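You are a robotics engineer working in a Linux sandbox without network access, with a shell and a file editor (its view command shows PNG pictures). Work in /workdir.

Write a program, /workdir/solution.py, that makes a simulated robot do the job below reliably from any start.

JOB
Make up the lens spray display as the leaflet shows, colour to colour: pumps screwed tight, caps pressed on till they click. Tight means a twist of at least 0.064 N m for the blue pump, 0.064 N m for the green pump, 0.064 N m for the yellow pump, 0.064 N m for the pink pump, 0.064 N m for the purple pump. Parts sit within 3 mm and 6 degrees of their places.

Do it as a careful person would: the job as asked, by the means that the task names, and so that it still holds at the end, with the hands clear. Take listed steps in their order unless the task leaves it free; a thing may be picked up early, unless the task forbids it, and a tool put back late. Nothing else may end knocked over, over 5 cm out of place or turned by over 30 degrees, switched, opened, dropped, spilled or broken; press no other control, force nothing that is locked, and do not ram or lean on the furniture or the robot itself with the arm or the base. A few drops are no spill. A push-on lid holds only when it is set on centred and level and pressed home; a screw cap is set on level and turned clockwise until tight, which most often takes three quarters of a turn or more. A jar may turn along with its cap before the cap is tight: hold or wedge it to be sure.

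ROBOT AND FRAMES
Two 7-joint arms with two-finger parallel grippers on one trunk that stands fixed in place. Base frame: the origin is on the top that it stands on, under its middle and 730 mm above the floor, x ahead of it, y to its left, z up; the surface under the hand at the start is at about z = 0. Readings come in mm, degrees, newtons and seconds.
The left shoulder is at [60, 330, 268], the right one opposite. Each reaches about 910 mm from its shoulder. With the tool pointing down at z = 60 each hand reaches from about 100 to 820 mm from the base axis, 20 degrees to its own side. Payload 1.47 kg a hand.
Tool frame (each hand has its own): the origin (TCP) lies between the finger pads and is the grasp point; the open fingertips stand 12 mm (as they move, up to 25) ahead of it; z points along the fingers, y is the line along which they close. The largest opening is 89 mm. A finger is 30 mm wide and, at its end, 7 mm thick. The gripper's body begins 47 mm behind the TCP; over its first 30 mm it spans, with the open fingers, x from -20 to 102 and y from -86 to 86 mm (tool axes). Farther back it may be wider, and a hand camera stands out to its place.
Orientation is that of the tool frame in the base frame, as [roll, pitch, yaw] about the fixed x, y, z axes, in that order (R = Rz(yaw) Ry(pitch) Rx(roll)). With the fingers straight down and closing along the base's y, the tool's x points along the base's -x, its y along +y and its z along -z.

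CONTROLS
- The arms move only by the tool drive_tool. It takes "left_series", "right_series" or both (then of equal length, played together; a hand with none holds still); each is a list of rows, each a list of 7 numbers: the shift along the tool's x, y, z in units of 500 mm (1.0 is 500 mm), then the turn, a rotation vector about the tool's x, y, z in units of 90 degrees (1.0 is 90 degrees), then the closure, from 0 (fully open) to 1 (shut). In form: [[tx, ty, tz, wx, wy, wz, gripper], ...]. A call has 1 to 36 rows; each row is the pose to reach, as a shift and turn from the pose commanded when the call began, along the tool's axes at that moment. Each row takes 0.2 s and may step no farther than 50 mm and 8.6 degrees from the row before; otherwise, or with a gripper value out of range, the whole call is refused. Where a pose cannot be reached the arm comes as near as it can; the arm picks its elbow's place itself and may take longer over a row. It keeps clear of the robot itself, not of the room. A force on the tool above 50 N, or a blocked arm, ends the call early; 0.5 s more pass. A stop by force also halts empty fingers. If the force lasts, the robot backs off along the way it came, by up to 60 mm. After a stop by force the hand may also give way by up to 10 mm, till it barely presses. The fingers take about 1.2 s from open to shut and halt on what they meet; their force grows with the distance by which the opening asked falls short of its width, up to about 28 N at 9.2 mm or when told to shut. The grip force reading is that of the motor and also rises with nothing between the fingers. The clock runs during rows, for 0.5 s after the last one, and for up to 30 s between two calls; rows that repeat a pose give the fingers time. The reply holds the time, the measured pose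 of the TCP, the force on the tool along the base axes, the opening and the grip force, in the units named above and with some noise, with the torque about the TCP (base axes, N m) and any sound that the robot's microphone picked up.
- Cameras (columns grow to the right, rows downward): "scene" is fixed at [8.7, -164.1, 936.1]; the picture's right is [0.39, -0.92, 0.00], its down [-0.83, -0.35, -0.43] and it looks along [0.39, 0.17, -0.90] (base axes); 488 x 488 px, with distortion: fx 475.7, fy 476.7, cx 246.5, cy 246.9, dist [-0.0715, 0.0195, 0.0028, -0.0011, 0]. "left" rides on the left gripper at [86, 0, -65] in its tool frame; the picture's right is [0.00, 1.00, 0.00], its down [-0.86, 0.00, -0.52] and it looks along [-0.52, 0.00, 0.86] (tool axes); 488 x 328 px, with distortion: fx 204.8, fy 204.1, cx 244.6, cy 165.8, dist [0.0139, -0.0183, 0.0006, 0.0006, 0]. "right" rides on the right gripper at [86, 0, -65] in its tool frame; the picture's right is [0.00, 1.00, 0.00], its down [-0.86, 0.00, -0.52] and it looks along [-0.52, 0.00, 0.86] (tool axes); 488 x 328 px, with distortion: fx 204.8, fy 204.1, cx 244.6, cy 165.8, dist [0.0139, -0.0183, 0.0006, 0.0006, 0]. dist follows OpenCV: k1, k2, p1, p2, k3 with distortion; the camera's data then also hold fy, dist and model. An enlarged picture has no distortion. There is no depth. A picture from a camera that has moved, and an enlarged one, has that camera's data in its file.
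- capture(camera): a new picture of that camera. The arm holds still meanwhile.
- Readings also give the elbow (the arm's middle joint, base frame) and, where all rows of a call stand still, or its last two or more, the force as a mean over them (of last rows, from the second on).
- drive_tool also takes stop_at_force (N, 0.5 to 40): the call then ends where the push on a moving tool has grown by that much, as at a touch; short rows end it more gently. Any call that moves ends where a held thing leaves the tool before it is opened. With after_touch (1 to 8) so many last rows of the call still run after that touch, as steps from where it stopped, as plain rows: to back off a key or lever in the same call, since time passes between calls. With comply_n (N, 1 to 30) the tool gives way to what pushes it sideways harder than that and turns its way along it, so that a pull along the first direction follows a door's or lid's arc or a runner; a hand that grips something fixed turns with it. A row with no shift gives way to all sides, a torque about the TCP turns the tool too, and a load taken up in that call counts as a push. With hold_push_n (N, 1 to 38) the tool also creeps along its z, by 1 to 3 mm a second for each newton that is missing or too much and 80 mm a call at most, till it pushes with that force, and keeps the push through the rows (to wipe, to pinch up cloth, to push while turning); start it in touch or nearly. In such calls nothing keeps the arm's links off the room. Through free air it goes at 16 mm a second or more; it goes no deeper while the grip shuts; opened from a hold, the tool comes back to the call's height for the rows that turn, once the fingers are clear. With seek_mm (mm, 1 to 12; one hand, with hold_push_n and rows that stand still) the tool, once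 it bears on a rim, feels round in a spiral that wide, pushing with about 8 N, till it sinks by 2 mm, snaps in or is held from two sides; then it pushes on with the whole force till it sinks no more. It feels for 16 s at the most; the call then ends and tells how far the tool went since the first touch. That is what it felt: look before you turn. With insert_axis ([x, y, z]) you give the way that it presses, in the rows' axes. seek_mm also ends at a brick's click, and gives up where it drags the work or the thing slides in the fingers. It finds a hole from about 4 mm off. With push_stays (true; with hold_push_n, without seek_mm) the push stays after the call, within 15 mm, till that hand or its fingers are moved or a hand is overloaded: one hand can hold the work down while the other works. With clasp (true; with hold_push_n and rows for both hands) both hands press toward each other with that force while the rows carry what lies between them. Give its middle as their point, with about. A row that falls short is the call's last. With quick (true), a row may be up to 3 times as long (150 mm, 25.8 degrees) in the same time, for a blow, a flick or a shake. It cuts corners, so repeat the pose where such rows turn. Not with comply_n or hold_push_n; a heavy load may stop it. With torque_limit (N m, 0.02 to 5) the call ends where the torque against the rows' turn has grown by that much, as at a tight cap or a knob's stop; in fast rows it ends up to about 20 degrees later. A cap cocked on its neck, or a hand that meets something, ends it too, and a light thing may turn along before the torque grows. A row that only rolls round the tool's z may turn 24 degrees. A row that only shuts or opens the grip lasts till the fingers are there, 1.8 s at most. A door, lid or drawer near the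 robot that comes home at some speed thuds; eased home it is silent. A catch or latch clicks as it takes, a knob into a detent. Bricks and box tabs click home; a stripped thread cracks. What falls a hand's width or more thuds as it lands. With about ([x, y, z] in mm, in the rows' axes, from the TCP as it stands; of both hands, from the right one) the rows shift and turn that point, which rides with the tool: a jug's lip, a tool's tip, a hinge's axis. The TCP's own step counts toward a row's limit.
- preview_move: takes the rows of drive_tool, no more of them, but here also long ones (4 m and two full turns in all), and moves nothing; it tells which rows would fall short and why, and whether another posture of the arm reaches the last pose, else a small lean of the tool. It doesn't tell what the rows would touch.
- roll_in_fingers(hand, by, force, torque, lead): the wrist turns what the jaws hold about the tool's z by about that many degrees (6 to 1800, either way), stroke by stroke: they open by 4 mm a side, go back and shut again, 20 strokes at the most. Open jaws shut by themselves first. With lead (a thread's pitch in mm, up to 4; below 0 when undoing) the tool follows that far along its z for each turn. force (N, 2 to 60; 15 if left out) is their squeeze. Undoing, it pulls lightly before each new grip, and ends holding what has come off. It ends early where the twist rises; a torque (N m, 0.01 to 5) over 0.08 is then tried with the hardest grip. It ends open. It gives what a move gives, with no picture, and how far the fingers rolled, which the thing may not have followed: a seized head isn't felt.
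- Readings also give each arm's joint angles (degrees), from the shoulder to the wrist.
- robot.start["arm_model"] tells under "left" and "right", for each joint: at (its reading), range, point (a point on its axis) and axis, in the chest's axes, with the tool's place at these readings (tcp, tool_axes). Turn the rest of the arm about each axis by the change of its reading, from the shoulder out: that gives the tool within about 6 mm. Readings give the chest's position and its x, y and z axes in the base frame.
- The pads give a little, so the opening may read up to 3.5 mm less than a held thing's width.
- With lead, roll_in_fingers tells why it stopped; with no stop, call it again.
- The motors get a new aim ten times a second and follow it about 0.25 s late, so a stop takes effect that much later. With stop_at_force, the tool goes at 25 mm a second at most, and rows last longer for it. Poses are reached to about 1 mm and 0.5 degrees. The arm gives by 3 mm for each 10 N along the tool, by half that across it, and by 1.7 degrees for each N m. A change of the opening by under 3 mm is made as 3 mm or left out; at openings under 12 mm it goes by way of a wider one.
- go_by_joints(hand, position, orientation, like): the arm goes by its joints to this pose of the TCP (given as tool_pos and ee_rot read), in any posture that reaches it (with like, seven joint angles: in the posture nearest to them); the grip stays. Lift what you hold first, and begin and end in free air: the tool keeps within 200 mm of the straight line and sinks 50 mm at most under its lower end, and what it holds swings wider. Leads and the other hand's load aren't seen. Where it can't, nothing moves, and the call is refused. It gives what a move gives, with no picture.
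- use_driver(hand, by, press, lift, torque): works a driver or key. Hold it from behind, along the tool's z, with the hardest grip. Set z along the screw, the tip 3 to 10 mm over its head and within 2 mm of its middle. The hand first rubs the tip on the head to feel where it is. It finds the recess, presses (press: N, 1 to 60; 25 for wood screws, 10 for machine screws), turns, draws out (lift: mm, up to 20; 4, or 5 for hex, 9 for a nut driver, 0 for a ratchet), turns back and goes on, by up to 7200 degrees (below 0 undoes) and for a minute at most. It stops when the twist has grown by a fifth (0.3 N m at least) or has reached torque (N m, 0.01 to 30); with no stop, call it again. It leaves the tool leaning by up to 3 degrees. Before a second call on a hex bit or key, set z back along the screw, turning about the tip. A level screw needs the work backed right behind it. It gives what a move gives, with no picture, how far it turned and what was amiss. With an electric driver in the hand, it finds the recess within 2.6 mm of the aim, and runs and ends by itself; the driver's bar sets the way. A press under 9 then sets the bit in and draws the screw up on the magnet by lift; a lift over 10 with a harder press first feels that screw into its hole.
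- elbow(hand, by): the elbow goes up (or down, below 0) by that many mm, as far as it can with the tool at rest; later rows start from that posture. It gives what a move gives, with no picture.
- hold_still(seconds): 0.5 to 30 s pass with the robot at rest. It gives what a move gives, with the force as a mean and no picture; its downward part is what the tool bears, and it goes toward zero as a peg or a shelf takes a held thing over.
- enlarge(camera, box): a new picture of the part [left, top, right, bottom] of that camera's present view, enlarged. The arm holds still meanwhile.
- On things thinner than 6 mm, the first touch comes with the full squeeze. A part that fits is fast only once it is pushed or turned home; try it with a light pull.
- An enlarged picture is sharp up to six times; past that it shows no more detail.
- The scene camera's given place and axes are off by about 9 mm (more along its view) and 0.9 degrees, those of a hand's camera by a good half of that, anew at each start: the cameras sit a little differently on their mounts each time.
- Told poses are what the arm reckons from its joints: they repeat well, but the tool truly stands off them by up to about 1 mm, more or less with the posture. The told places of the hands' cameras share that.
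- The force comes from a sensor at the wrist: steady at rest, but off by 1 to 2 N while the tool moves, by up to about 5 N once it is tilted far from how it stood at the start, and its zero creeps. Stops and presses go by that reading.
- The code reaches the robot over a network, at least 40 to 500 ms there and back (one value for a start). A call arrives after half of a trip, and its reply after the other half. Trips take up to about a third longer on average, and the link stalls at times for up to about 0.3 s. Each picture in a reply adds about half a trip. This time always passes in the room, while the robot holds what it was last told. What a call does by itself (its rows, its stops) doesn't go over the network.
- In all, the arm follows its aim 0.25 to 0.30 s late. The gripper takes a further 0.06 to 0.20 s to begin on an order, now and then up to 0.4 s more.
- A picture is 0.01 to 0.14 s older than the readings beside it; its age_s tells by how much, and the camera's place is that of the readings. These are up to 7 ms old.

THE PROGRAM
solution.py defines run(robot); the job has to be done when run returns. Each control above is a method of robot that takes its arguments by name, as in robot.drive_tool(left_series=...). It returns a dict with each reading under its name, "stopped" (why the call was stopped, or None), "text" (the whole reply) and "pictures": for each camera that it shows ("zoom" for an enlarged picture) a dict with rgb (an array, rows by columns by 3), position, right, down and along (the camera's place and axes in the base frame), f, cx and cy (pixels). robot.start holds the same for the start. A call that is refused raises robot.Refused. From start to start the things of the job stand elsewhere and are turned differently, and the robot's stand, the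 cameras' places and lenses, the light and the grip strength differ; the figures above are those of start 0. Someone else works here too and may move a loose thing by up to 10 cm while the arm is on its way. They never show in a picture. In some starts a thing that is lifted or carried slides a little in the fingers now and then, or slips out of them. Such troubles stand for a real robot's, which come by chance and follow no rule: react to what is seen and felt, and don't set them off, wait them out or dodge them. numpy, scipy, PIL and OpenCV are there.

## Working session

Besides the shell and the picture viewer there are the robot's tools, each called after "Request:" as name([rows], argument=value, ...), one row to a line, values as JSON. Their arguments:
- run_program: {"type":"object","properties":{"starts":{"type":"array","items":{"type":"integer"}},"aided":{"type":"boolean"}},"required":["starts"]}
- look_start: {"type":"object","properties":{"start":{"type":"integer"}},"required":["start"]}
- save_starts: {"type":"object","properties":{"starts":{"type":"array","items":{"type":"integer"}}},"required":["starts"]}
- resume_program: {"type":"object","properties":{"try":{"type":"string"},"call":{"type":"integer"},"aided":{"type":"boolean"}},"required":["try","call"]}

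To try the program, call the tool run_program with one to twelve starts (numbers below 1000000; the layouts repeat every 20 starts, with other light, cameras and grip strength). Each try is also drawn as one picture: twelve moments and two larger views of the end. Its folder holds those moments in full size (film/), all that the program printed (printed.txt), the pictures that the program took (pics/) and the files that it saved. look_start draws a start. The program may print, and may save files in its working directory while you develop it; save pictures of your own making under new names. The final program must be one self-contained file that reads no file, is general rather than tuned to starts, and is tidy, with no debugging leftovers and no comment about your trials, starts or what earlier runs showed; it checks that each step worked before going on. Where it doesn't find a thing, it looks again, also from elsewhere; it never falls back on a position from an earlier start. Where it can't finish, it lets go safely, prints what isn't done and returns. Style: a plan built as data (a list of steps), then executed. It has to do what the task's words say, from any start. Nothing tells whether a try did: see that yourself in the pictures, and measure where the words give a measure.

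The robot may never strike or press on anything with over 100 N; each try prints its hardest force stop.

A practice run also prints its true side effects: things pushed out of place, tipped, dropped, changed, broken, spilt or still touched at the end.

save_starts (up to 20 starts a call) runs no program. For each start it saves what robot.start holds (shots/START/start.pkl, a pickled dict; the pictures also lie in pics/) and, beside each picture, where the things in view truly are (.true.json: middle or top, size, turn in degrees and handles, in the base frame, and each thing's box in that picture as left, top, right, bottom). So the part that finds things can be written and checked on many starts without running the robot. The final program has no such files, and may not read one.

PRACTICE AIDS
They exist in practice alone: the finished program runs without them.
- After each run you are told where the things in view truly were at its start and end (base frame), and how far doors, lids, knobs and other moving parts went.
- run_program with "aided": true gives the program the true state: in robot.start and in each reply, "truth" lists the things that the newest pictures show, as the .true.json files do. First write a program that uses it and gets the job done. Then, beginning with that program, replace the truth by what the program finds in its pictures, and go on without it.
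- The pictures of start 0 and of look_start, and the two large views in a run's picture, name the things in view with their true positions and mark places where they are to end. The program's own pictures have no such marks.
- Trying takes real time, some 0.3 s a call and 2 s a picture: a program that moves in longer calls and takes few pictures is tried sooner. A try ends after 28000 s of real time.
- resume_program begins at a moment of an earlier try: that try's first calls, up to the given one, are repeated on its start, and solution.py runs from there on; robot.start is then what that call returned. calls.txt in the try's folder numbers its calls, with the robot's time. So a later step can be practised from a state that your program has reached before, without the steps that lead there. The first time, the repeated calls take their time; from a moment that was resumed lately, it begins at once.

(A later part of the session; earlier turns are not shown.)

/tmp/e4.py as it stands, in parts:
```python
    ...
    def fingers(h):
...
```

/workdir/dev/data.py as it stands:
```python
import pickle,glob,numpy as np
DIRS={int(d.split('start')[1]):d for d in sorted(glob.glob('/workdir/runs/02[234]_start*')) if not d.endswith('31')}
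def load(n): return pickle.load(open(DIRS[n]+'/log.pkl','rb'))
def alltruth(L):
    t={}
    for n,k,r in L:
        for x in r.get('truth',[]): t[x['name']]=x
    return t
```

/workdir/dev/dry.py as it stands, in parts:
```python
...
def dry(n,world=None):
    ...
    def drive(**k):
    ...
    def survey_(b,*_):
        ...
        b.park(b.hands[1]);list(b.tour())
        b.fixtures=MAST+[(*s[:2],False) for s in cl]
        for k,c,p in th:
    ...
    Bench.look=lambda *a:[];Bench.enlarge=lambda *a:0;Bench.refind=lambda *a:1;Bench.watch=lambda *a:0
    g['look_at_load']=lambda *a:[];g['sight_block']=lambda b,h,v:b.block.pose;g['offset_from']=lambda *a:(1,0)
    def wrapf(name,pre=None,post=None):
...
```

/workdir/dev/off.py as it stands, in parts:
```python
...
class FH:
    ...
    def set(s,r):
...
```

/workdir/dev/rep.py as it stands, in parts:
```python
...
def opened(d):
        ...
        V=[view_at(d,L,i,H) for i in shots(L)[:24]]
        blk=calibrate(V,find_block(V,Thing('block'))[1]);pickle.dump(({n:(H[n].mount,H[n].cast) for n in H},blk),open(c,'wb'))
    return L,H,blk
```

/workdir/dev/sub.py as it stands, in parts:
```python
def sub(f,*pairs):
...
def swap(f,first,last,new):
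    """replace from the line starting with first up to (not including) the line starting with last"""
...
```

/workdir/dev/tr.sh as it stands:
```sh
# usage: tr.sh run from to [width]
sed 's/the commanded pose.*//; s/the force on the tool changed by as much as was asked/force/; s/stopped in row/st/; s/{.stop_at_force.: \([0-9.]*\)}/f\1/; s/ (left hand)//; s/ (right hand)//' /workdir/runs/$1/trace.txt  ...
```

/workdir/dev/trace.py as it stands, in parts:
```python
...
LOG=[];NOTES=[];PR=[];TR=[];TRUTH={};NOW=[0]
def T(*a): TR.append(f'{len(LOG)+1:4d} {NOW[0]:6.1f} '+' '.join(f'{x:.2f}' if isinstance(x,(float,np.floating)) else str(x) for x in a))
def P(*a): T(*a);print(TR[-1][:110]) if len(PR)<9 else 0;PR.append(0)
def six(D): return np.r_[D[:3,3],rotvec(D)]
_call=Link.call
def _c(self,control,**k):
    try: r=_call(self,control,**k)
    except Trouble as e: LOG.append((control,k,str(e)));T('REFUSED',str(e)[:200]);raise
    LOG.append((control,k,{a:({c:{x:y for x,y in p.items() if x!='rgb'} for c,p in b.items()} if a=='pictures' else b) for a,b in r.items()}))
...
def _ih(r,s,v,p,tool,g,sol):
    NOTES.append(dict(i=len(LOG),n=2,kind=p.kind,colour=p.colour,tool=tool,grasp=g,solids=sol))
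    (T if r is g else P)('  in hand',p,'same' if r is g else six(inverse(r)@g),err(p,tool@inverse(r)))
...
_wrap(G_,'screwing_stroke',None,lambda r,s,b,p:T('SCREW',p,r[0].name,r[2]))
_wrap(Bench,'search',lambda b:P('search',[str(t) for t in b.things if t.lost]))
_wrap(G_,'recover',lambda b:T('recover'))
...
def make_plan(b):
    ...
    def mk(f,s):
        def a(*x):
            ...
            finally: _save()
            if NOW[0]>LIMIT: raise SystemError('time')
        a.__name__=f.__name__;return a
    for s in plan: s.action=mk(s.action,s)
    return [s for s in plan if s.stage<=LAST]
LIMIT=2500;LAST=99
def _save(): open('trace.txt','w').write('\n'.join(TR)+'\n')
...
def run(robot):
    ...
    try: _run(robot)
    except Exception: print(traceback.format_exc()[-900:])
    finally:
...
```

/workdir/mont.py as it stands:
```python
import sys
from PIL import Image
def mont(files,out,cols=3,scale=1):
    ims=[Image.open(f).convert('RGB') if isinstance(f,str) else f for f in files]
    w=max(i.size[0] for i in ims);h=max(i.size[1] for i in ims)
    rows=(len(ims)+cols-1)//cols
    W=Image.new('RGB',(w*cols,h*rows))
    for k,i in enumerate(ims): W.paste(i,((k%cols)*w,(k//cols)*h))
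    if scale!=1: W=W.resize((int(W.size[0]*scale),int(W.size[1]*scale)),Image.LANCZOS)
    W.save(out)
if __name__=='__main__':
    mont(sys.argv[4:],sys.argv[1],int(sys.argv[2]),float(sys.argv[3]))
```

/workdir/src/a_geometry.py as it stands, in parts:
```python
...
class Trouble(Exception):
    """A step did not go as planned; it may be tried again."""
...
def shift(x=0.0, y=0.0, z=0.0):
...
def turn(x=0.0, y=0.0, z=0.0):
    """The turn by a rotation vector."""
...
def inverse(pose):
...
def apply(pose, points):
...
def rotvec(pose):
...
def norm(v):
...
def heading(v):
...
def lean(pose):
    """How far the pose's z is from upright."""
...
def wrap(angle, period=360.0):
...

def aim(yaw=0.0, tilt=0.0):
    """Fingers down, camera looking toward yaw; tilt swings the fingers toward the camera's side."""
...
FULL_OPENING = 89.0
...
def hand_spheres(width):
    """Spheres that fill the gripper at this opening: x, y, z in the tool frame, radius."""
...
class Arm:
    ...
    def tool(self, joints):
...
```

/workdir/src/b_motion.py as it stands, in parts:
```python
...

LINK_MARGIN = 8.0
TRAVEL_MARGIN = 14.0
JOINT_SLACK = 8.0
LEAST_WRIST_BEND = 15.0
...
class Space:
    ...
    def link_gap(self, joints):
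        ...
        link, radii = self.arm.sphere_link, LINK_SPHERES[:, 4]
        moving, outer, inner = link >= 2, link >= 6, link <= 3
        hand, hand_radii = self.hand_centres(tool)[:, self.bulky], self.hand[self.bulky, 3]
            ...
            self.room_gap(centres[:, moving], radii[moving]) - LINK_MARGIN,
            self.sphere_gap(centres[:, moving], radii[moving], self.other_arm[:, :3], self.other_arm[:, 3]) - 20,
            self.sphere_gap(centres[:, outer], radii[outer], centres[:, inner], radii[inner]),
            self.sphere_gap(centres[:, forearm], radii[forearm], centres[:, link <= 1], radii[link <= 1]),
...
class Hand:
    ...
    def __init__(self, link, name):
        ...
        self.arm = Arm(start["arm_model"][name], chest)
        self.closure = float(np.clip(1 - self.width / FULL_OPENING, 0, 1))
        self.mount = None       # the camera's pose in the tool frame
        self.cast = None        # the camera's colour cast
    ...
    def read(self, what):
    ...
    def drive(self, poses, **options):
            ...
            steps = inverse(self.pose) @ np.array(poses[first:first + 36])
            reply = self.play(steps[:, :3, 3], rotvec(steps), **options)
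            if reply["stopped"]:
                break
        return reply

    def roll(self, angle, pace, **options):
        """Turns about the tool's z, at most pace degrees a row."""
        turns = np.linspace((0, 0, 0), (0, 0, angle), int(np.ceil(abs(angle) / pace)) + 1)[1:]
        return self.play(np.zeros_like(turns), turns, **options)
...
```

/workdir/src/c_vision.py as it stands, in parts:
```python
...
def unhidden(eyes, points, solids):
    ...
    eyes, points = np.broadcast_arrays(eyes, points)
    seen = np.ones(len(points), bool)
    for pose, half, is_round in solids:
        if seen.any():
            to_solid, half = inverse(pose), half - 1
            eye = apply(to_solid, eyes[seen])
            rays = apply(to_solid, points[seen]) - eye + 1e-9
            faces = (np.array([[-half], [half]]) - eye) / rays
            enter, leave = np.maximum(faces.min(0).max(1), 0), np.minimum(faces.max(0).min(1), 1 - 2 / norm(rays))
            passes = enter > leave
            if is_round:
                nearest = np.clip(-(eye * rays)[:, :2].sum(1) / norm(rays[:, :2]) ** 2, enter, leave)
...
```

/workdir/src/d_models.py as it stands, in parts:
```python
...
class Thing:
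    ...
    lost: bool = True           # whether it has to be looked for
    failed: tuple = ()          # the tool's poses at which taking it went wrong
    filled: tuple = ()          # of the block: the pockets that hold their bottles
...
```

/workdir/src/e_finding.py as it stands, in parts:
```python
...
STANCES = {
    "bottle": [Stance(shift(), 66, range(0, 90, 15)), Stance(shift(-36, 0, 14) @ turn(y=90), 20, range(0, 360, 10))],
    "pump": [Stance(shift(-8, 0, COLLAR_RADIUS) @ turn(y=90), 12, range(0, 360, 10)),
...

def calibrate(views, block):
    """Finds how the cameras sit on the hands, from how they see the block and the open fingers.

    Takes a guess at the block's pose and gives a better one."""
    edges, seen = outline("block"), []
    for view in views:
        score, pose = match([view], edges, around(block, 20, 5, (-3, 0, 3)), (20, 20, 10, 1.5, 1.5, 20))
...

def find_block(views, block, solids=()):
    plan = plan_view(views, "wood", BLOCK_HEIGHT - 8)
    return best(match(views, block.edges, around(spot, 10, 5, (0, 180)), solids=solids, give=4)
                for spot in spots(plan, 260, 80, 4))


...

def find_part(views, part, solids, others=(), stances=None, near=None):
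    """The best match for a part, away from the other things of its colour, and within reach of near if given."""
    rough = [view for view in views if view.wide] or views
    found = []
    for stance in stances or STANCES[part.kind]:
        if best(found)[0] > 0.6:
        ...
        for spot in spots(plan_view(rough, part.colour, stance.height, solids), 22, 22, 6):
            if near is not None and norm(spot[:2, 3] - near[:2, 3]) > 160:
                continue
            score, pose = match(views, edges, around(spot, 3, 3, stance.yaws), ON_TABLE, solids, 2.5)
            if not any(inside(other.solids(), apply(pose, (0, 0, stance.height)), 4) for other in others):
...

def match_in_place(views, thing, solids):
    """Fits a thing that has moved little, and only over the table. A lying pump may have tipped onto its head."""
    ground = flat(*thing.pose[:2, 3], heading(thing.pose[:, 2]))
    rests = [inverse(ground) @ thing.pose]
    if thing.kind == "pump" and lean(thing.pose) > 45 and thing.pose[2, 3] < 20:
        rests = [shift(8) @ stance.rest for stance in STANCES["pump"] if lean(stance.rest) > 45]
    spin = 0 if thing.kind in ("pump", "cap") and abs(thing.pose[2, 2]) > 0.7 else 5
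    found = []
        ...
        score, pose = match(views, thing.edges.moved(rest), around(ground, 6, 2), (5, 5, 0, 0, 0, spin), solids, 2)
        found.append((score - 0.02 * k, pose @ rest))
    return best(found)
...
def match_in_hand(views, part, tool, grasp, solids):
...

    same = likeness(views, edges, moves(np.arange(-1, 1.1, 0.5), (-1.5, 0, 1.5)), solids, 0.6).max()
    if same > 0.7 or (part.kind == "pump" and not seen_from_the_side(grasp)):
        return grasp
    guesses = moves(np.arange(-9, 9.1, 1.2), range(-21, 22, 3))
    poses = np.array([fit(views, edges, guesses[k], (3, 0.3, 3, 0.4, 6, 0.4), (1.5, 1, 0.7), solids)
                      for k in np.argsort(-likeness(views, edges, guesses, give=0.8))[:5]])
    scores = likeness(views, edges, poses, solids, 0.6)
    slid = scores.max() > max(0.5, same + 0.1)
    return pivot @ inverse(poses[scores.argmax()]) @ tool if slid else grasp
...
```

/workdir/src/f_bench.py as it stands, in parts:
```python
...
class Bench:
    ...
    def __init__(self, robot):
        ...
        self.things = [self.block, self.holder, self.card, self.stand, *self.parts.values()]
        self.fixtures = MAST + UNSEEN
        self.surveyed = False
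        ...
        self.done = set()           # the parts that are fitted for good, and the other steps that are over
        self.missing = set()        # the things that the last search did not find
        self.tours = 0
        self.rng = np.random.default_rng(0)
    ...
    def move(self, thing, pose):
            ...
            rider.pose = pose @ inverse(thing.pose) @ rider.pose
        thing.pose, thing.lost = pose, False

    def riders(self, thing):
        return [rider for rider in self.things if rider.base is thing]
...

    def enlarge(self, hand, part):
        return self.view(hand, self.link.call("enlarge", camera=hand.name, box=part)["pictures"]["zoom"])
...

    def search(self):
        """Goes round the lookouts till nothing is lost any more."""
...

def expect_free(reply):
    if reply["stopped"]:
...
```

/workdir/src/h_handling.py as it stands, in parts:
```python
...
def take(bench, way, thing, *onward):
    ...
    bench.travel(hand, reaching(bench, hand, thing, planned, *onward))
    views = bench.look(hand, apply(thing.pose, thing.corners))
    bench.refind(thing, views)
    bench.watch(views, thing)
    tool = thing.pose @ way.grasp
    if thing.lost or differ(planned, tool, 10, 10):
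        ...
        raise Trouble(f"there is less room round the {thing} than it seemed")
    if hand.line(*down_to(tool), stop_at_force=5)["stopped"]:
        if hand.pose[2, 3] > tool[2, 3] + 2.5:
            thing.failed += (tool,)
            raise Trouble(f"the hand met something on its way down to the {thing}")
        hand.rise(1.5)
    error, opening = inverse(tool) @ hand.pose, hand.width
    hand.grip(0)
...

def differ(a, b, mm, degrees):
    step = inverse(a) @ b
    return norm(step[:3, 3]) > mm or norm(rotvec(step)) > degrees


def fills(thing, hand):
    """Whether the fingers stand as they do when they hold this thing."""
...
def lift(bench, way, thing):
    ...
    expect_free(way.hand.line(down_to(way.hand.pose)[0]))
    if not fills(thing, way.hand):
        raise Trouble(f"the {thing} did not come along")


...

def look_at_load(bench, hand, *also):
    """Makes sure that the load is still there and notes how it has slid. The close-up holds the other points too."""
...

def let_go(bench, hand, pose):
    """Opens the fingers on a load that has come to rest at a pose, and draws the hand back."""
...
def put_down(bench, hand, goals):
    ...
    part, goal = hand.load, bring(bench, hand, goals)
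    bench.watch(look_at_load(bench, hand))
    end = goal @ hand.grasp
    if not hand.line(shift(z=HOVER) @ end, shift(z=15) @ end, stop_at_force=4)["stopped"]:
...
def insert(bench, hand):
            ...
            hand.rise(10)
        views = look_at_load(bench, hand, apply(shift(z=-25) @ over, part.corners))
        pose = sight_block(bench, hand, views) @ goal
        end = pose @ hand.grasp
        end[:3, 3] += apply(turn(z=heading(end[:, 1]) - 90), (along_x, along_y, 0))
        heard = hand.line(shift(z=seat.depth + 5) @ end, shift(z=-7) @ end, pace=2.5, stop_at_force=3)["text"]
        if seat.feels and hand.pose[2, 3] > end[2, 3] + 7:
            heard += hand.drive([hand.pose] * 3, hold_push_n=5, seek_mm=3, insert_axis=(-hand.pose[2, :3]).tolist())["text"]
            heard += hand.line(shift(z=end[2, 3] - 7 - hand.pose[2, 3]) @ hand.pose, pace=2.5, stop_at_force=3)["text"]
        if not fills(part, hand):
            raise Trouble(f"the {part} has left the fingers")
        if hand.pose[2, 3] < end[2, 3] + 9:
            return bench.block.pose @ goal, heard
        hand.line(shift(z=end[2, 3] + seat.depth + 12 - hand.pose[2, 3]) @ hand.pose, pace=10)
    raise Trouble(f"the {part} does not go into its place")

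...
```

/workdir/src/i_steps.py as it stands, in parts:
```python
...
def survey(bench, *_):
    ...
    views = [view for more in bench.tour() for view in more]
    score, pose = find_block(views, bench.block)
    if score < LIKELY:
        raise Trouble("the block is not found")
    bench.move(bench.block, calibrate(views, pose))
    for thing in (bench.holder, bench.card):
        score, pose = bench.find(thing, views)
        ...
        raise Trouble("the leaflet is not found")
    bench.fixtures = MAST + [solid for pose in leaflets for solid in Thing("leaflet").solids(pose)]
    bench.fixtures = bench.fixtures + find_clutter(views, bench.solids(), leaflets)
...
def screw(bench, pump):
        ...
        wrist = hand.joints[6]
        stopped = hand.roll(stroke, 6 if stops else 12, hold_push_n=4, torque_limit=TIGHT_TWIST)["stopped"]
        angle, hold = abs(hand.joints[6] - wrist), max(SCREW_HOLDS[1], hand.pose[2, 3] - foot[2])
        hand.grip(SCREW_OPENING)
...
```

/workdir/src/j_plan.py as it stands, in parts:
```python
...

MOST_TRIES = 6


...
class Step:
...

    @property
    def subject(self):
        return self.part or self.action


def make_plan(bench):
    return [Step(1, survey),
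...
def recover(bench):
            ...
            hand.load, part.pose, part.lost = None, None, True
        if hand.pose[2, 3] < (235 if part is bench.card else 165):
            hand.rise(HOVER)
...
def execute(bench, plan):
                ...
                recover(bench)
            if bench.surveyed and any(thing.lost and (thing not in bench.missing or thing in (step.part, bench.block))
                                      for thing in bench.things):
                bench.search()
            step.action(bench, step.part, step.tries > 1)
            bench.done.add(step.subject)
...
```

```bash
cd /workdir; python3 - <<'E'
import pickle
L=pickle.load(open('/workdir/runs/027_start45/log.pkl','rb'))
for i in range(206,236):
    a,k,r=L[i]
    if isinstance(r,str): continue
    t=[(x['centre'],x['yaw'],x['tilt']) for x in r.get('truth',[]) if x['name']=='purple pump']
    if i<213 or t: print(i,a,r.get('t'),r.get('left_tool_pos'),r.get('left_gripper_width'),r.get('left_contact_force'),t,[l for l in r['text'].split('\n') if 'heard' in l])
E
for s in 47 49; do python3 - $s <<'E'
import pickle,sys
L=pickle.load(open(f'/workdir/runs/027_start{sys.argv[1]}/log.pkl','rb'));last={}
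for i in range(1,330):
    a,k,r=L[i]
    if isinstance(r,str): continue
    for x in r.get('truth',[]):
        if x['name']==('purple pump' if sys.argv[1]=='47' else 'pink pump'):
            t=(x['centre'],x['yaw'],x['tilt'])
            if t!=last: print(sys.argv[1],i,t)
            last=t
E
done; bash dev/tr.sh 027_start47 145 168 230 | grep -v -E 'sight|go_by'
```

```text
206 go_by_joints 397.9 [253.7, 172.2, 127.0] 46.4 [0.7, -0.5, 0.1] [([269.0, 158.0, 12.0], 138.0, 90)] []
207 capture None None None None [([269.0, 158.0, 12.0], 138.0, 90)] []
208 enlarge None None None None [([269.0, 158.0, 12.0], 138.0, 90)] []
209 drive_tool 403.9 [254.3, 170.5, 27.4] 46.4 [0.5, -0.6, -0.1] [([260.0, 92.0, 17.0], 34.0, 105)] []
210 drive_tool 405.6 [254.0, 170.6, 27.4] 0.0 [0.4, -0.5, -0.1] [([260.0, 92.0, 17.0], 34.0, 105)] []
211 drive_tool 407.3 [254.0, 170.6, 27.3] 46.8 [0.5, -0.5, 0.0] [([260.0, 92.0, 17.0], 34.0, 105)] []
212 drive_tool 409.0 [254.0, 170.7, 127.3] 46.8 [0.6, -0.4, -0.2] [([260.0, 92.0, 17.0], 34.0, 105)] []
213 drive_tool 411.2 [254.2, 170.6, 127.5] 67.6 [0.6, -0.5, -0.2] [([260.0, 92.0, 17.0], 34.0, 105)] []
214 go_by_joints 413.3 [507.6, 21.9, 157.9] 67.6 [0.5, -0.3, -0.1] [([260.0, 92.0, 17.0], 34.0, 105)] []
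215 capture None None None None [([260.0, 92.0, 17.0], 34.0, 105)] []
216 enlarge None None None None [([260.0, 92.0, 17.0], 34.0, 105)] []
217 drive_tool 418.9 [505.2, 23.5, 57.0] 67.6 [0.7, -0.6, 0.1] [([260.0, 92.0, 17.0], 34.0, 105)] []
218 drive_tool 421.0 [504.9, 23.3, 57.3] 43.9 [0.7, -1.0, 0.2] [([260.0, 92.0, 17.0], 34.0, 105)] []
219 drive_tool 421.9 [504.4, 23.7, 57.3] 43.9 [0.5, -0.4, -4.4] [([260.0, 92.0, 17.0], 34.0, 105)] []
220 drive_tool 424.8 [556.1, 22.9, 62.3] 43.9 [0.5, -0.5, -4.8] [([260.0, 92.0, 17.0], 34.0, 105)] []
221 drive_tool 425.7 [556.3, 22.8, 59.1] 43.9 [0.4, -0.4, -4.5] [([260.0, 92.0, 17.0], 34.0, 105)] []
222 drive_tool 427.0 [556.4, 22.7, 59.2] 55.6 [0.3, -0.4, -0.2] [([260.0, 92.0, 17.0], 34.0, 105)] []
223 drive_tool 428.5 [555.6, 22.7, 159.4] 55.6 [0.6, -0.4, -0.5] [([260.0, 92.0, 17.0], 34.0, 105)] []
224 capture None None None None [([260.0, 92.0, 17.0], 34.0, 105)] []
225 drive_tool 430.6 [556.0, 23.0, 159.1] 46.8 [0.4, -0.4, -0.5] [([260.0, 92.0, 17.0], 34.0, 105)] []
226 go_by_joints 434.1 [472.1, -9.8, 130.7] 46.8 [1.0, -0.5, -0.2] [([260.0, 92.0, 17.0], 34.0, 105)] []
227 capture None None None None [([260.0, 92.0, 17.0], 34.0, 105)] []
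228 enlarge None None None None [([260.0, 92.0, 17.0], 34.0, 105)] []
229 drive_tool 437.8 [471.7, -9.1, 230.1] 46.8 [1.1, -0.7, -0.5] [([260.0, 92.0, 17.0], 34.0, 105)] []
230 drive_tool 439.0 [471.8, -9.3, 230.6] 46.8 [1.1, -0.6, -0.4] [([260.0, 92.0, 17.0], 34.0, 105)] []
231 go_by_joints 441.1 [274.8, -24.3, 130.0] 46.8 [0.8, -0.6, -0.5] [([260.0, 92.0, 17.0], 34.0, 105)] []
232 capture None None None None [([260.0, 92.0, 17.0], 34.0, 105)] []
233 enlarge None None None None [([260.0, 92.0, 17.0], 34.0, 105)] []
234 drive_tool 444.4 [275.3, -24.1, 230.0] 46.8 [0.8, -0.6, -0.3] [([260.0, 92.0, 17.0], 34.0, 105)] []
235 drive_tool 446.1 [275.0, -24.8, 230.5] 88.8 [0.8, -0.3, -0.3] [([260.0, 92.0, 17.0], 34.0, 105)] []
47 1 ([401.0, 194.0, 12.0], 164.0, 90)
47 290 ([453.0, 154.0, 11.0], 105.0, 90)
47 291 ([453.0, 155.0, 11.0], 105.0, 90)
49 1 ([448.0, 242.0, 12.0], -88.0, 90)
49 188 ([450.0, 242.0, 12.0], -14.0, 90)
49 189 ([509.0, 250.0, 11.0], -173.0, 90)
 145  329.8 SCREW blue pump left 320.00
 150  335.5   refind block 0.87 2 [-0.4  1.6 -0.  -0.   0.  -0.2]  err [ 0.1  0.2 -0.2] tilt 0/0
 151  341.8     l drive f5 [347.7  88.9 109. ] w 32.00 F [ 0.5  0.  -0.1] M [0.01, 0.08, -0.01] []
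 153  349.6     l drive {'hold_push_n': 4, 'torque_limit': 0.11} [348.   88.2 106.7] w 22.80 F [-0.1  0.3  3.1] M [0.01, 0.1, 0.01] []
 156  355.4     l drive f5 [347.8  89.9 106.6] w 31.60 F [ 0.4 -0.3  0. ] M [0.04, 0.06, -0.01] []
 158  363.7     l drive {'hold_push_n': 4, 'torque_limit': 0.11} [347.8  89.1 104.1] w 22.80 F [-0.7 -0.2  3.4] M [0.04, 0.06, 0.0] []
 161  370.0     l drive f5 [347.7  89.2 104.4] w 32.00 F [0.3 0.  0. ] M [-0.03, 0.03, -0.01] []
 163  373.9     l drive {'hold_push_n': 4, 'torque_limit': 0.11} [347.6  88.8 103.5] w 22.40 F [ 0.1 -0.4  0.5] M [-0.04, 0.06, -0.1] ['st 8: the torque grew by the amount asked; 
 166  378.1     l drive f5 [348.   89.9 103.3] w 31.60 F [ 0.3  0.  -0.3] M [-0.01, 0.04, -0.01] []
 168  379.4 REFUSED drive_tool was refused: the rows must be a list of 1 to 36 entries
 168  379.4 !! fit pump (blue pump) : drive_tool was refused: the rows must be a list of 1 to 36 entries
 168  379.4 recover
```

```bash
cd /workdir; cp -r src /tmp/src_027; python3 - <<'E'
import pickle,glob,numpy as np
for d in sorted(glob.glob('runs/027_start*'))[:6]:
    s=pickle.load(open(d+'/log.pkl','rb'))[0][2];print(d,s['chest position'],s['arm_model']['left']['point'][0],s['arm_model']['right']['point'][0])
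E
cat > /tmp/ed.py <<'E'
exec(open('/workdir/dev/sub.py').read())
sub('a_geometry.py',('''def aim(yaw=0.0''','''def differ(a, b, mm, degrees):
    step = inverse(a) @ b
    return norm(step[:3, 3]) > mm or norm(rotvec(step)) > degrees


def aim(yaw=0.0'''))
sub('h_handling.py',('''def differ(a, b, mm, degrees):
    step = inverse(a) @ b
    return norm(step[:3, 3]) > mm or norm(rotvec(step)) > degrees


''',''))
sub('b_motion.py',
('moving, outer, inner = link >= 2, link >= 6, link <= 3','moving, outer, inner = link >= 3, link >= 6, link <= 3'),
('''            self.sphere_gap(centres[:, moving], radii[moving], self.other_arm[:, :3], self.other_arm[:, 3]) - 20,
''','''            self.sphere_gap(centres, radii, self.other_arm[:, :3], self.other_arm[:, 3]) - 20,
'''),
('''            reply = self.play(steps[:, :3, 3], rotvec(steps), **options)
            if reply["stopped"]:
                break
        return reply
''','''            reply = self.play(steps[:, :3, 3], rotvec(steps), **options)
            if reply["stopped"]:
                return reply
        short = "out of reach" in reply["text"] and differ(self.pose, poses[-1], 2, 2)
        return {**reply, "stopped": f"the {self.name} arm cannot get there" if short else None}
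'''),
('int(np.ceil(abs(angle) / pace)) + 1)[1:]','int(abs(angle) / pace) + 2)[1:]'),
('''        self.closure = float(np.clip(1 - self.width / FULL_OPENING, 0, 1))
        self.mount''','''        self.pedestal = box(shift(*self.arm.shoulder), (-PEDESTAL_ROOM, -PEDESTAL_ROOM, -300),
                            (PEDESTAL_ROOM, PEDESTAL_ROOM, 60), is_round=True)
        self.closure = float(np.clip(1 - self.width / FULL_OPENING, 0, 1))
        self.mount'''),
('''LINK_MARGIN = 8.0
''','''LINK_MARGIN = 8.0
PEDESTAL_ROOM = 76.0    # the robot keeps its hands this far from the axis on which an arm stands
'''))
sub('c_vision.py',('''    seen = np.ones(len(points), bool)
    for pose, half, is_round in solids:
        if seen.any():
''','''    seen = np.ones(len(points), bool)
    if not len(points):
        return seen
    start, sight = eyes.mean(0), (points - eyes).mean(0)
    spread = max(norm(eyes - start).max(), norm(points - start - sight).max())
    for pose, half, is_round in solids:
        aside = pose[:3, 3] - start
        aside -= sight * np.clip(aside @ sight / (sight @ sight), 0, 1)
        if norm(aside) < spread + norm(half) and seen.any():
'''))
sub('f_bench.py',
('self.fixtures = MAST + UNSEEN','self.trunk = MAST + [hand.pedestal for hand in self.hands]\n        self.fixtures = self.trunk + UNSEEN'),
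('''        self.missing = set()        # the things that the last search did not find
''',''),
('thing.pose, thing.lost = pose, False\n\n    def riders','thing.pose, thing.lost, thing.searches = pose, False, 0\n\n    def riders'),
('''    def enlarge(self''','''    def look_with_both(self, hand, points):
        return self.look(hand, points) + self.look(self.other(hand), points)

    def enlarge(self'''))
swap('f_bench.py','    def search(self):','def expect_free','''    def search(self, wanted):
        """Goes round the lookouts till the wanted things are found, and those that turn out to have moved too."""
        given_up = [thing for thing in self.things if thing.lost and thing not in wanted]
        for thing in wanted:
            thing.searches += 1
        views = []
        for more in self.tour():
            views = views[-6:] + more
            self.watch(more)
            lost = [thing for thing in self.things if thing.lost and thing not in given_up]
            for thing in lost:
                least = SURE if thing.searches < 2 else LIKELY
                if len(views) > 3:
                    self.refind(thing, views, least, least)
            if not any(thing.lost for thing in lost):
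                break


''')
sub('d_models.py',('''    failed: tuple''','''    searches: int = 0           # how often it has been looked for in vain
    failed: tuple'''))
sub('e_finding.py',
('Stance(shift(-36, 0, 14) @ turn(y=90), 20, range(0, 360, 10))','Stance(shift(-14, 0, 14) @ turn(y=90), 24, range(0, 360, 10))'),
('''def calibrate(views, block):
    """Finds how the cameras sit on the hands, from how they see the block and the open fingers.

    Takes a guess at the block's pose and gives a better one."""
    edges, seen = outline("block"), []
''','''def calibrate(views):
    """Finds how the cameras sit on the hands, from how they see the block and the open fingers; gives the
    block's pose."""
    edges, seen = outline("block"), []
    guesses = np.reshape([around(spot, 15, 5, (0, 180)) for spot in block_spots(views)], (-1, 4, 4))
    if not len(guesses):
        raise Trouble("the block is not found")
    block = guesses[likeness([view for view in views if view.wide], edges, guesses, give=5).argmax()]
'''),
('''def find_block(views, block, solids=()):
    plan = plan_view(views, "wood", BLOCK_HEIGHT - 8)
    return best(match(views, block.edges, around(spot, 10, 5, (0, 180)), solids=solids, give=4)
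                for spot in spots(plan, 260, 80, 4))
''','''def block_spots(views):
    return spots(plan_view(views, "wood", BLOCK_HEIGHT - 8), 260, 80, 4)


def find_block(views, block, solids):
    return best(match(views, block.edges, around(spot, 15, 5, (0, 180)), solids=solids, give=4)
                for spot in block_spots(views))
'''),
('''    """Fits a thing that has moved little, and only over the table. A lying pump may have tipped onto its head."""''',
'''    """Fits a thing that has moved little, and only over the table. Whether a lying pump has tipped onto its head
    shows only from two sides."""'''),
('''    if thing.kind == "pump" and lean(thing.pose) > 45 and thing.pose[2, 3] < 20:
        rests = [shift(8) @ stance.rest for stance in STANCES["pump"] if lean(stance.rest) > 45]
''','''    if is_lying_pump(thing) and len({view.hand for view in views}) > 1:
        rests += [shift(8) @ stance.rest for stance in STANCES["pump"] if 5 < abs(lean(stance.rest) - lean(thing.pose)) < 45]
'''),
('found.append((score - 0.02 * k, pose @ rest))','found.append((score - 0.04 * k, pose @ rest))'),
('''def match_in_place(''','''def is_lying_pump(thing):
    return thing.kind == "pump" and lean(thing.pose) > 45 and thing.pose[2, 3] < 20


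def match_in_place('''),
('def find_part(views, part, solids, others=(), stances=None, near=None):\n    """The best match for a part, away from the other things of its colour, and within reach of near if given."""',
 'def find_part(views, part, solids, others):\n    """The best match for a part, away from the other things of its colour."""'),
('for stance in stances or STANCES[part.kind]:','for stance in STANCES[part.kind]:'),
('''            if near is not None and norm(spot[:2, 3] - near[:2, 3]) > 160:
                continue
''',''),
('''    same = likeness(views, edges, moves(np.arange(-1, 1.1, 0.5), (-1.5, 0, 1.5)), solids, 0.6).max()
    if same > 0.7 or (part.kind == "pump" and not seen_from_the_side(grasp)):
        return grasp
''','''    same = likeness(views, edges, moves(np.arange(-1, 1.1, 0.5), (-1.5, 0, 1.5)), solids, 0.8).max()
'''),
('''    scores = likeness(views, edges, poses, solids, 0.6)
    slid = scores.max() > max(0.5, same + 0.1)''','''    scores = likeness(views, edges, poses, solids, 0.8)
    slid = scores.max() > max(0.4, same + 0.1)'''))
sub('i_steps.py',
('''    score, pose = find_block(views, bench.block)
    if score < LIKELY:
        raise Trouble("the block is not found")
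    bench.move(bench.block, calibrate(views, pose))
''','''    bench.move(bench.block, calibrate(views))
'''),
('bench.fixtures = MAST + [solid','bench.fixtures = bench.trunk + [solid'),
('''        stopped = hand.roll(stroke, 6 if stops else 12, hold_push_n=4, torque_limit=TIGHT_TWIST)["stopped"]
''','''        angle, pace = (min(stroke, 60), 6) if stops else (stroke, 12)
        stopped = hand.roll(angle, pace, hold_push_n=4, torque_limit=TIGHT_TWIST)["stopped"]
'''))
sub('h_handling.py',
('''    views = bench.look(hand, apply(thing.pose, thing.corners))
    bench.refind(thing, views)
    bench.watch(views, thing)
''','''    views = (bench.look_with_both if is_lying_pump(thing) else bench.look)(hand, apply(thing.pose, thing.corners))
    bench.refind(thing, views)
    bench.watch(views, thing)
'''),
('''    if hand.line(*down_to(tool), stop_at_force=5)["stopped"]:
        if hand.pose[2, 3] > tool[2, 3] + 2.5:
            thing.failed += (tool,)
            raise Trouble(f"the hand met something on its way down to the {thing}")
        hand.rise(1.5)
''','''    if hand.line(*down_to(tool), stop_at_force=5)["stopped"]:
        if differ(hand.pose, tool, 3, 2):
            thing.failed, thing.lost = (*thing.failed, tool), True
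            raise Trouble(f"the hand did not get down to the {thing}")
        hand.rise(1.5)
'''),
('''        thing.failed += (tool,)
        hand.grip(opening)
''','''        thing.failed, thing.lost = (*thing.failed, tool), True
        hand.grip(opening)
'''))
swap('h_handling.py','def look_at_load','def let_go','''def check_load(hand):
    if not fills(hand.load, hand):
        raise Trouble(f"the {hand.load} has left the fingers")


def note_slide(bench, hand):
    """Looks from two sides how the load sits in the fingers by now."""
    if hand.load.kind in ("bottle", "pump"):
        views = bench.look_with_both(hand, apply(hand.load_pose, hand.load.corners))
        hand.grasp = match_in_hand(views[1::2], hand.load, hand.pose, hand.grasp, bench.solids())


''')
sub('h_handling.py',
('''    bench.watch(look_at_load(bench, hand))
''','''    check_load(hand)
    bench.watch(bench.look(hand))
'''),
('''    if not fills(thing, way.hand):
        raise Trouble(f"the {thing} did not come along")
''','''    check_load(way.hand)
'''),
('''        views = look_at_load(bench, hand, apply(shift(z=-25) @ over, part.corners))
        pose = sight_block(bench, hand, views) @ goal
''','''        check_load(hand)
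        views = bench.look(hand, np.vstack([apply(shift(z=z) @ over, part.corners) for z in (0, -25)]))
        pose = sight_block(bench, hand, views) @ goal
'''),
('''        if seat.feels and hand.pose[2, 3] > end[2, 3] + 7:
            heard += hand.drive([hand.pose] * 3, hold_push_n=5, seek_mm=3, insert_axis=(-hand.pose[2, :3]).tolist())["text"]
            heard += hand.line(shift(z=end[2, 3] - 7 - hand.pose[2, 3]) @ hand.pose, pace=2.5, stop_at_force=3)["text"]
        if not fills(part, hand):
            raise Trouble(f"the {part} has left the fingers")
        if hand.pose[2, 3] < end[2, 3] + 9:
            return bench.block.pose @ goal, heard
        hand.line(shift(z=end[2, 3] + seat.depth + 12 - hand.pose[2, 3]) @ hand.pose, pace=10)
''','''        if seat.feels and hand.height > end[2, 3] + seat.depth / 2:
            heard += hand.rise(end[2, 3] - 7 - hand.height, pace=2, stop_at_force=7)["text"]
        if seat.feels and hand.height > end[2, 3] + seat.depth / 2:
            heard += hand.drive([hand.pose] * 3, hold_push_n=5, seek_mm=3, insert_axis=(-hand.pose[2, :3]).tolist())["text"]
            heard += hand.rise(end[2, 3] - 7 - hand.height, pace=2.5, stop_at_force=3)["text"]
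        check_load(hand)
        if hand.height < end[2, 3] + 10:
            return bench.block.pose @ goal, heard
        hand.rise(end[2, 3] + seat.depth + 12 - hand.height, pace=10)
        note_slide(bench, hand)
'''))
sub('b_motion.py',('''    @property
    def load_pose''','''    @property
    def height(self):
        return float(self.read("tool_pos")[2])

    @property
    def load_pose'''),('''    @property
    def push(self):
        """How hard the tool presses downward."""
        return float(self.read("contact_force")[2])

''',''))
sub('j_plan.py',('MOST_TRIES = 6\n','MOST_TRIES = 8\nMOST_SEARCHES = 3\n'),
('''        if hand.pose[2, 3] < (235''','''        if not hand.load and hand.closure > 0.99:
            hand.grip(hand.width + 10)
        if hand.pose[2, 3] < (235'''),
('''            if bench.surveyed and any(thing.lost and (thing not in bench.missing or thing in (step.part, bench.block))
                                      for thing in bench.things):
                bench.search()
''','''            wanted = [thing for thing in bench.things if thing.lost
                      and thing.searches < (MOST_SEARCHES if thing in (step.part, bench.block) else 1)]
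            if bench.surveyed and wanted:
                bench.search(wanted)
'''))
import glob
for f in glob.glob('/workdir/src/[h-j]_*.py'):
    s=open(f).read();open(f,'w').write(s.replace('hand.pose[2, 3]','hand.height'))
s=open('/workdir/dev/trace.py').read()
s=s.replace("def _c(self,control,**k):\n","def _c(self,control,**k):\n    if NOW[0]>LIMIT or len(LOG)>1500 or time.process_time()-C0>CPU: raise SystemError('limit')\n")
s=s.replace("LIMIT=2500;LAST=99","LIMIT=1300;LAST=99;CPU=450;C0=time.process_time()").replace("            if NOW[0]>LIMIT: raise SystemError('time')\n","")
s=s.replace("lambda b:P('search',[str(t) for t in b.things if t.lost])","lambda b,w:P('search',[str(t) for t in w])").replace("    except Exception: print(","    except SystemError: print('LIMIT')\n    except Exception: print(").replace("len(PR)<9","len(PR)<6")
s=s.replace("NOTES.append(dict(i=len(LOG),n=2,","NOTES.append(dict(i=len(LOG),n=4,")
open('/workdir/dev/trace.py','w').write(s)
s=open('/workdir/dev/rep.py').read().replace("calibrate(V,find_block(V,Thing('block'))[1])","calibrate(V)");open('/workdir/dev/rep.py','w').write(s)
s=open('/workdir/dev/dry.py').read().replace("b.fixtures=MAST+","b.fixtures=b.trunk+").replace("g['look_at_load']=lambda *a:[];","");open('/workdir/dev/dry.py','w').write(s)
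E
python3 /tmp/ed.py && bash dev/build.sh && cat dev/alldry.sh && time bash dev/alldry.sh
```

```text
runs/027_start40 [0.1, 0.3, 267.9] [60.0, 330.0, 0.0] [60.0, -330.0, 0.0]
runs/027_start41 [0.0, -0.1, 268.0] [60.0, 330.0, 0.0] [60.0, -330.0, 0.0]
runs/027_start42 [0.2, -0.0, 268.1] [60.0, 330.0, 0.0] [60.0, -330.0, 0.0]
runs/027_start43 [0.1, 0.0, 268.1] [60.0, 330.0, 0.0] [60.0, -330.0, 0.0]
runs/027_start44 [-0.1, 0.1, 268.0] [60.0, 330.0, 0.0] [60.0, -330.0, 0.0]
runs/027_start45 [-0.1, -0.1, 268.2] [60.0, 330.0, 0.0] [60.0, -330.0, 0.0]
export OMP_NUM_THREADS=1 OPENBLAS_NUM_THREADS=1; (timeout 570 python3 dev/dry.py 20 21 22 23 24 25 26 27 28 29 > /tmp/d1 2>&1 &  timeout 570 python3 dev/dry.py 30 32 33 34 35 36 37 38 39 > /tmp/d2 2>&1; wait); cat /tmp/d1 /tmp/d2 | cut -c1-${1:-600}
20 cpu 13 sim 597 ok | yellow pump:l 10/80 g8.9/6.7; purple pump:r 0/90 g6.6/6.7
21 cpu 14 sim 653 ok | ASIDE yellow cap; !seat bottle (purple bottle): the purple bottle is hard to get at; purple bottle:r 20/20 g1.8/16.3; green pump:r 8/90 g9.1/6.8; !fit pump (yellow pump): the yellow pump is hard to get at; pink pump:r 8/90 g9.6/6.8; SLIDE [48.  0.]; SLIDE [-48.  -0.]
22 cpu 14 sim 617 ok | yellow pump:r 11/80 g9.3/6.7; !fit pump (pink pump): the pink pump is hard to get at; purple pump:l 22/70 g10.4/6.1; SLIDE [  8. -60.]; pink pump:r 11/80 g10.9/6.7; SLIDE [-8. 60.]
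23 cpu 20 sim 668 ok | !seat bottle (pink bottle): the pink bottle is hard to get at; ASIDE purple cap; ASIDE pink pump; ASIDE pink pump; pink bottle:l 30/30 g2.5/5.5; yellow pump:l 11/80 g10.3/6.7; !fit pump (purple pump): the purple pump is hard to get at; ASIDE purple pump; purple pump:r 10/80 g10.0/6.7
24 cpu 18 sim 639 ok | !fit pump (green pump): the green pump is hard to get at; yellow pump:l 12/80 g8.5/6.7; pink pump:l 8/90 g10.0/6.8; !fit pump (purple pump): the purple pump is hard to get at; SLIDE [ -8. 100.]; green pump:l 20/70 g9.7/6.8; SLIDE [-44.  36.]; purple pump:l 8/90 g6.9/6.8; SLIDE [  52. -136.]
25 cpu 16 sim 629 ok | !fit pump (blue pump): the blue pump is hard to get at; green pump:l 1/90 g4.5/4.1; purple pump:l 8/90 g10.6/6.8; SLIDE [48.  0.]; SLIDE [-48.  -0.]
26 cpu 17 sim 643 ok | !fit pump (green pump): the green pump is hard to get at; !fit pump (purple pump): the purple pump is hard to get at; SLIDE [-32.  -0.]; ASIDE purple pump; purple pump:r 15/90 g8.5/6.7; !press cap (blue cap): the blue cap is hard to get at; SLIDE [24.  0.]; SLIDE [8. 0.]
27 cpu 13 sim 610 ok | blue pump:r 0/90 g21.4/4.1; yellow pump:r 0/90 g4.3/6.7
28 cpu 15 sim 621 ok | green pump:r 8/90 g9.6/6.8; !fit pump (yellow pump): the yellow pump is hard to get at; pink pump:l 1/90 g23.9/4.1; ASIDE yellow pump; yellow pump:r 8/90 g10.5/6.9
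29 cpu 12 sim 502 UNDONE ['seat bottle (green bottle): no hand can get at the green bottle', 'fit pump (green pump): its bottle is not in its pocket', 'press cap (green cap): its pump is not screwed on'] | !seat bottle (green bottle): the green bottle is hard to get at; !seat bottle (green bottle): no hand can get at the green bottle; !seat bottle (green bottle): no hand can get at the green bottle; !seat bottle (green bottle): no hand can get at the green bottle; !seat bottle (green bottle): no hand can get at the green bottle; !seat bottle (green bottle): no hand can get at the green bottle;
30 cpu 13 sim 581 ok | yellow pump:l 15/90 g5.7/6.7; purple pump:r 8/90 g11.5/6.9
32 cpu 15 sim 661 ok | !fit pump (green pump): the green pump is hard to get at; yellow pump:l 1/90 g20.8/4.1; !fit pump (pink pump): the pink pump is hard to get at; purple pump:r 8/90 g10.3/6.9; ASIDE green pump; SLIDE [ -16. -160.]; pink pump:r 8/90 g10.6/6.9; SLIDE [ 16. 160.]
33 cpu 13 sim 590 ok | blue pump:l 8/90 g5.3/6.8; pink pump:l 15/90 g7.9/6.7
34 cpu 13 sim 623 ok | blue pump:r 22/70 g9.8/6.1; !fit pump (pink pump): the pink pump is hard to get at; stroke purple pump 150.0; SLIDE [-40.   0.]; pink pump:l 0/90 g7.8/4.1; SLIDE [40. -0.]
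35 cpu 16 sim 590 ok | pink pump:r 14/80 g8.0/6.7
36 cpu 20 sim 651 ok | !fit pump (green pump): the green pump is hard to get at; !fit pump (pink pump): the pink pump is hard to get at; ASIDE green pump; SLIDE [48. -0.]; SLIDE [-48.   0.]
37 cpu 14 sim 621 ok | blue pump:l 15/90 g5.9/4.1; purple pump:r 15/90 g8.7/6.7
38 cpu 16 sim 653 ok | !fit pump (blue pump): the blue pump is hard to get at; !fit pump (yellow pump): the yellow pump is hard to get at; ASIDE blue pump; SLIDE [-8. 60.]; SLIDE [  8. -60.]
39 cpu 14 sim 609 ok | green pump:r 8/90 g12.3/6.9; yellow pump:l 15/90 g4.0/6.7; pink pump:r 8/90 g11.8/6.8; purple pump:l 15/90 g4.3/4.1
real	2m33.369s
user	4m35.809s
sys	0m6.924s
```

```bash
cd /workdir; cat > /tmp/o3.py <<'E'
exec(open('/workdir/dev/off.py').read())
rows=[]
for d in sorted(glob.glob('runs/02[5-7]_start*')):
    L=pickle.load(open(d+'/log.pkl','rb'))
    for i,(a,k,r) in enumerate(L[:700]):
        if isinstance(r,str) or a not in('drive_tool','go_by_joints'): continue
        h='left' if ('left_series' in k or k.get('hand')=='left') else 'right';f=FH(h);f.set(r)
        hs=hand_spheres(round(f.width));c=apply(f.pose,hs[:,:3])
        for y in(330,-330):
            g=np.where(c[:,2]<330,norm(c[:,:2]-(60,y))-hs[:,3],999);j=g.argmin()
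            if g[j]<88: rows.append((d[5:],i,h[0],y,round(g[j],1),hs[j].round(),c[j].round(),round(heading(c[j,:2]-(60,y))),'FAIL'*('out of reach' in r['text']),np.array(r[h+'_joint angles']).round()))
last=None
for r in rows:
    if last is None or r[0]!=last[0] or abs(r[4]-last[4])>1.5 or r[8]!=last[8]: print(*r)
    last=r
W=pickle.load(open('/workdir/dev/world.pkl','rb'))
for n in W:
    for k,c,p in W[n][0]:
        for y in(330,-330):
            if k in('bottle','cap','pump') and norm(p[:2,3]-(60,y))<135: print(n,k,c,p[:2,3].round(),norm(p[:2,3]-(60,y)).round(),round(wrap(heading(p[:,0])-heading(p[:2,3]-(60,y)),90)))
E
python3 /tmp/o3.py | cut -c1-200
```

```text
Traceback (most recent call last):
  File "/tmp/o3.py", line 4, in <module>
    L=pickle.load(open(d+'/log.pkl','rb'))
                  ~~~~^^^^^^^^^^^^^^^^^^^
FileNotFoundError: [Errno 2] No such file or directory: 'runs/025_start26/log.pkl'
```

```bash
cd /workdir; sed -i 's/02\[5-7\]/02[6-7]/' /tmp/o3.py; python3 /tmp/o3.py | cut -c1-200
```

```text
026_start20 112 r 330 81.9 [  0.  65. -52.   9.] [ 68. 240. 218.] -85  [  54.   15.   33.  112.  -10.   56. -123.]
026_start20 115 r 330 79.9 [  0.  65. -52.   9.] [ 69. 242. 117.] -84  [  57.   26.   30.  116.  -19.   43. -116.]
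027_start40 111 r 330 80.3 [  0. -65. -52.   9.] [ 68. 241. 218.] -85  [ 93.  13.  -8. 111.   2.  56.  49.]
027_start40 222 l -330 87.8 [ 91.   0. -79.  24.] [ 169. -356.  192.] -14  [ 72.  40.   9.  76. -11.  74. -27.]
027_start40 409 l -330 81.5 [ 91.   0. -79.  24.] [ 165. -341.  208.] -6  [ 76.  29.   2.  95. -10.  52. -26.]
027_start41 130 r 330 62.1 [-45.   7. -88.  17.] [119. 277. 263.] -42  [ 71.  19.  13. 106.  -3.  46. 168.]
027_start41 133 r 330 61.7 [-45.   7. -88.  17.] [118. 277. 224.] -42 FAIL [ 71.  22.  13. 109.  -3.  40. 167.]
027_start41 134 r 330 61.7 [-45.   7. -88.  17.] [118. 277. 225.] -42  [ 71.  22.  13. 109.  -3.  40. 167.]
027_start41 136 r 330 61.7 [-45.   7. -88.  17.] [119. 277. 254.] -42 FAIL [ 71.  19.  13. 107.  -2.  44. 167.]
027_start41 137 r 330 61.6 [-45.   7. -88.  17.] [119. 278. 253.] -42  [ 71.  19.  13. 107.  -2.  44. 167.]
027_start41 140 r 330 71.4 [-45.  -7. -88.  17.] [104. 253. 269.] -60 FAIL [ 51.  31.  37.  90. -10.  68.  84.]
027_start41 144 r 330 71.1 [-45.  -7. -88.  17.] [103. 253. 269.] -61  [ 51.  31.  37.  90. -10.  68.  84.]
027_start41 151 l 330 71.3 [ 91.   0. -79.  24.] [128. 263. 216.] -44 FAIL [ 36. -29.  36. 166.   4.  77. 158.]
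027_start41 152 l 330 71.4 [ 91.   0. -79.  24.] [128. 263. 216.] -44  [ 36. -29.  36. 166.   4.  76. 158.]
027_start41 156 l 330 67.4 [14. 32. 22.  0.] [107. 281. 162.] -46  [  49.  -49.  -35.  164.   -2.   92. -140.]
027_start41 159 l 330 67.0 [14. 32. 22.  0.] [108. 283. 105.] -45 FAIL [  51.  -40.  -40.  169.   -5.   80. -145.]
027_start41 160 l 330 74.5 [ 91.   0. -79.  24.] [118. 250. 231.] -54  [  51.  -40.  -40.  169.   -5.   80. -145.]
027_start41 161 l 330 67.2 [14. 32. 22.  0.] [108. 283. 105.] -44  [  51.  -40.  -40.  169.   -5.   80. -145.]
027_start41 164 l 330 74.6 [-14.  32.  22.   0.] [ 95. 264. 159.] -62  [108. -59. -36. 162. -24. 102.  14.]
027_start41 167 l 330 72.2 [-14.  32.  22.   0.] [ 94. 266.  92.] -62 FAIL [107. -52. -44. 170. -32.  89.  14.]
027_start41 168 l 330 85.1 [-14.   6.  24.   0.] [120. 269.  92.] -45  [107. -52. -44. 170. -32.  89.  14.]
027_start41 169 l 330 72.0 [-14.  32.  22.   0.] [ 94. 266.  93.] -62  [108. -52. -45. 170. -32.  89.  14.]
027_start41 173 l 330 62.8 [-14. -32.  22.   0.] [114. 297. 170.] -31 FAIL [ 80. -60. -45. 161. -14. 100.  42.]
027_start41 176 l 330 68.5 [-14. -45.  11.   0.] [125. 306. 178.] -20  [ 81. -60. -45. 161. -14. 100.  42.]
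027_start43 94 l 330 74.0 [-14. -32.  22.   0.] [128. 300. 158.] -23  [ 68. -71. -49. 164. -20.  98.  58.]
027_start43 97 l 330 74.0 [-14. -32.  22.   0.] [128. 300.  97.] -24 FAIL [ 66. -66. -59. 170. -30.  88.  56.]
027_start43 99 l 330 74.4 [-14. -32.  22.   0.] [129. 300.  97.] -24  [ 66. -66. -59. 170. -30.  88.  56.]
027_start43 123 r 330 68.5 [-45.   7. -88.  17.] [138. 295. 262.] -24  [ 72.  22.  10. 101.  -2.  47. 169.]
027_start43 126 r 330 68.8 [-45.   7. -88.  17.] [139. 297. 208.] -23 FAIL [ 73.  27.   9. 104.  -3.  40. 169.]
027_start43 127 r 330 68.8 [-45.   7. -88.  17.] [139. 297. 208.] -23  [ 73.  27.   9. 104.  -3.  40. 169.]
027_start43 129 r 330 68.3 [-45.   7. -88.  17.] [139. 297. 250.] -23 FAIL [ 73.  23.  10. 102.  -2.  46. 169.]
027_start43 130 r 330 68.2 [-45.   7. -88.  17.] [139. 297. 250.] -23  [ 73.  23.  10. 102.  -2.  46. 169.]
027_start43 132 r 330 68.2 [-45.   7. -88.  17.] [139. 297. 250.] -23 FAIL [ 73.  23.  10. 102.  -2.  46. 168.]
027_start43 133 r 330 63.7 [-45.  -7. -88.  17.] [119. 275. 263.] -43  [59. 34. 26. 83. -5. 68. 79.]
027_start43 136 r 330 64.0 [-45.  -7. -88.  17.] [119. 274. 217.] -44 FAIL [59. 36. 25. 87. -6. 61. 79.]
027_start43 137 r 330 64.0 [-45.  -7. -88.  17.] [119. 274. 217.] -44  [59. 36. 25. 88. -6. 61. 79.]
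027_start43 143 l 330 54.8 [ 91.   0. -79.  24.] [102. 264. 329.] -57  [  98.  -62.  -32.  153.  -24.  111. -126.]
027_start43 144 l 330 65.1 [ 91.   0. -79.  24.] [145. 302. 283.] -18  [ 112.  -68.  -41.  163.  -31.  110. -165.]
027_start43 147 l 330 66.7 [ 91.   0. -79.  24.] [146. 301. 223.] -19 FAIL [ 116.  -70.  -57.  169.  -44.  105. -160.]
027_start43 148 l 330 66.7 [ 91.   0. -79.  24.] [146. 301. 223.] -19  [ 116.  -70.  -57.  169.  -44.  105. -160.]
027_start43 154 r 330 66.6 [ 91.   0. -79.  24.] [150. 339. 266.] 6 FAIL [ 74.  21.   8. 102.  -2.  48.  -9.]
027_start43 158 r 330 66.7 [ 91.   0. -79.  24.] [150. 339. 266.] 6  [ 74.  21.   8. 102.  -2.  48.  -9.]
027_start43 162 l 330 73.3 [14. 32. 22.  0.] [128. 301. 163.] -23  [  50.  -44.  -38.  160.   -5.   94. -146.]
027_start43 165 l 330 73.6 [14. 32. 22.  0.] [128. 301. 100.] -23 FAIL [  52.  -34.  -44.  166.   -7.   79. -151.]
027_start43 166 l 330 74.0 [ 91.   0. -79.  24.] [136. 269. 226.] -39  [  52.  -34.  -44.  166.   -7.   79. -151.]
027_start44 72 l 330 75.4 [ 91.   0. -79.  24.] [152. 293. 262.] -22  [  64.  -88.  -49.  163.  -40.  102. -110.]
027_start44 75 l 330 79.0 [ 91.   0. -79.  24.] [156. 292. 161.] -22  [  56.  -85.  -73.  173.  -63.   91. -112.]
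027_start44 108 l 330 63.7 [ 91.   0. -79.  24.] [ 35. 246. 283.] -107  [ 116.  -44.  -19.  161.   -5.   90. -162.]
027_start49 54 l 330 68.6 [-14.  32.  22.   0.] [ 58. 261. 158.] -91  [123. -60. -35. 164. -21. 102.  19.]
21 bottle purple [128. 252.] 104.0 -35
22 cap purple [164. 289.] 111.0 37
23 bottle pink [148. 270.] 106.0 37
24 bottle purple [ 36. 213.] 119.0 13
29 bottle green [ 88. 242.] 93.0 -22
```

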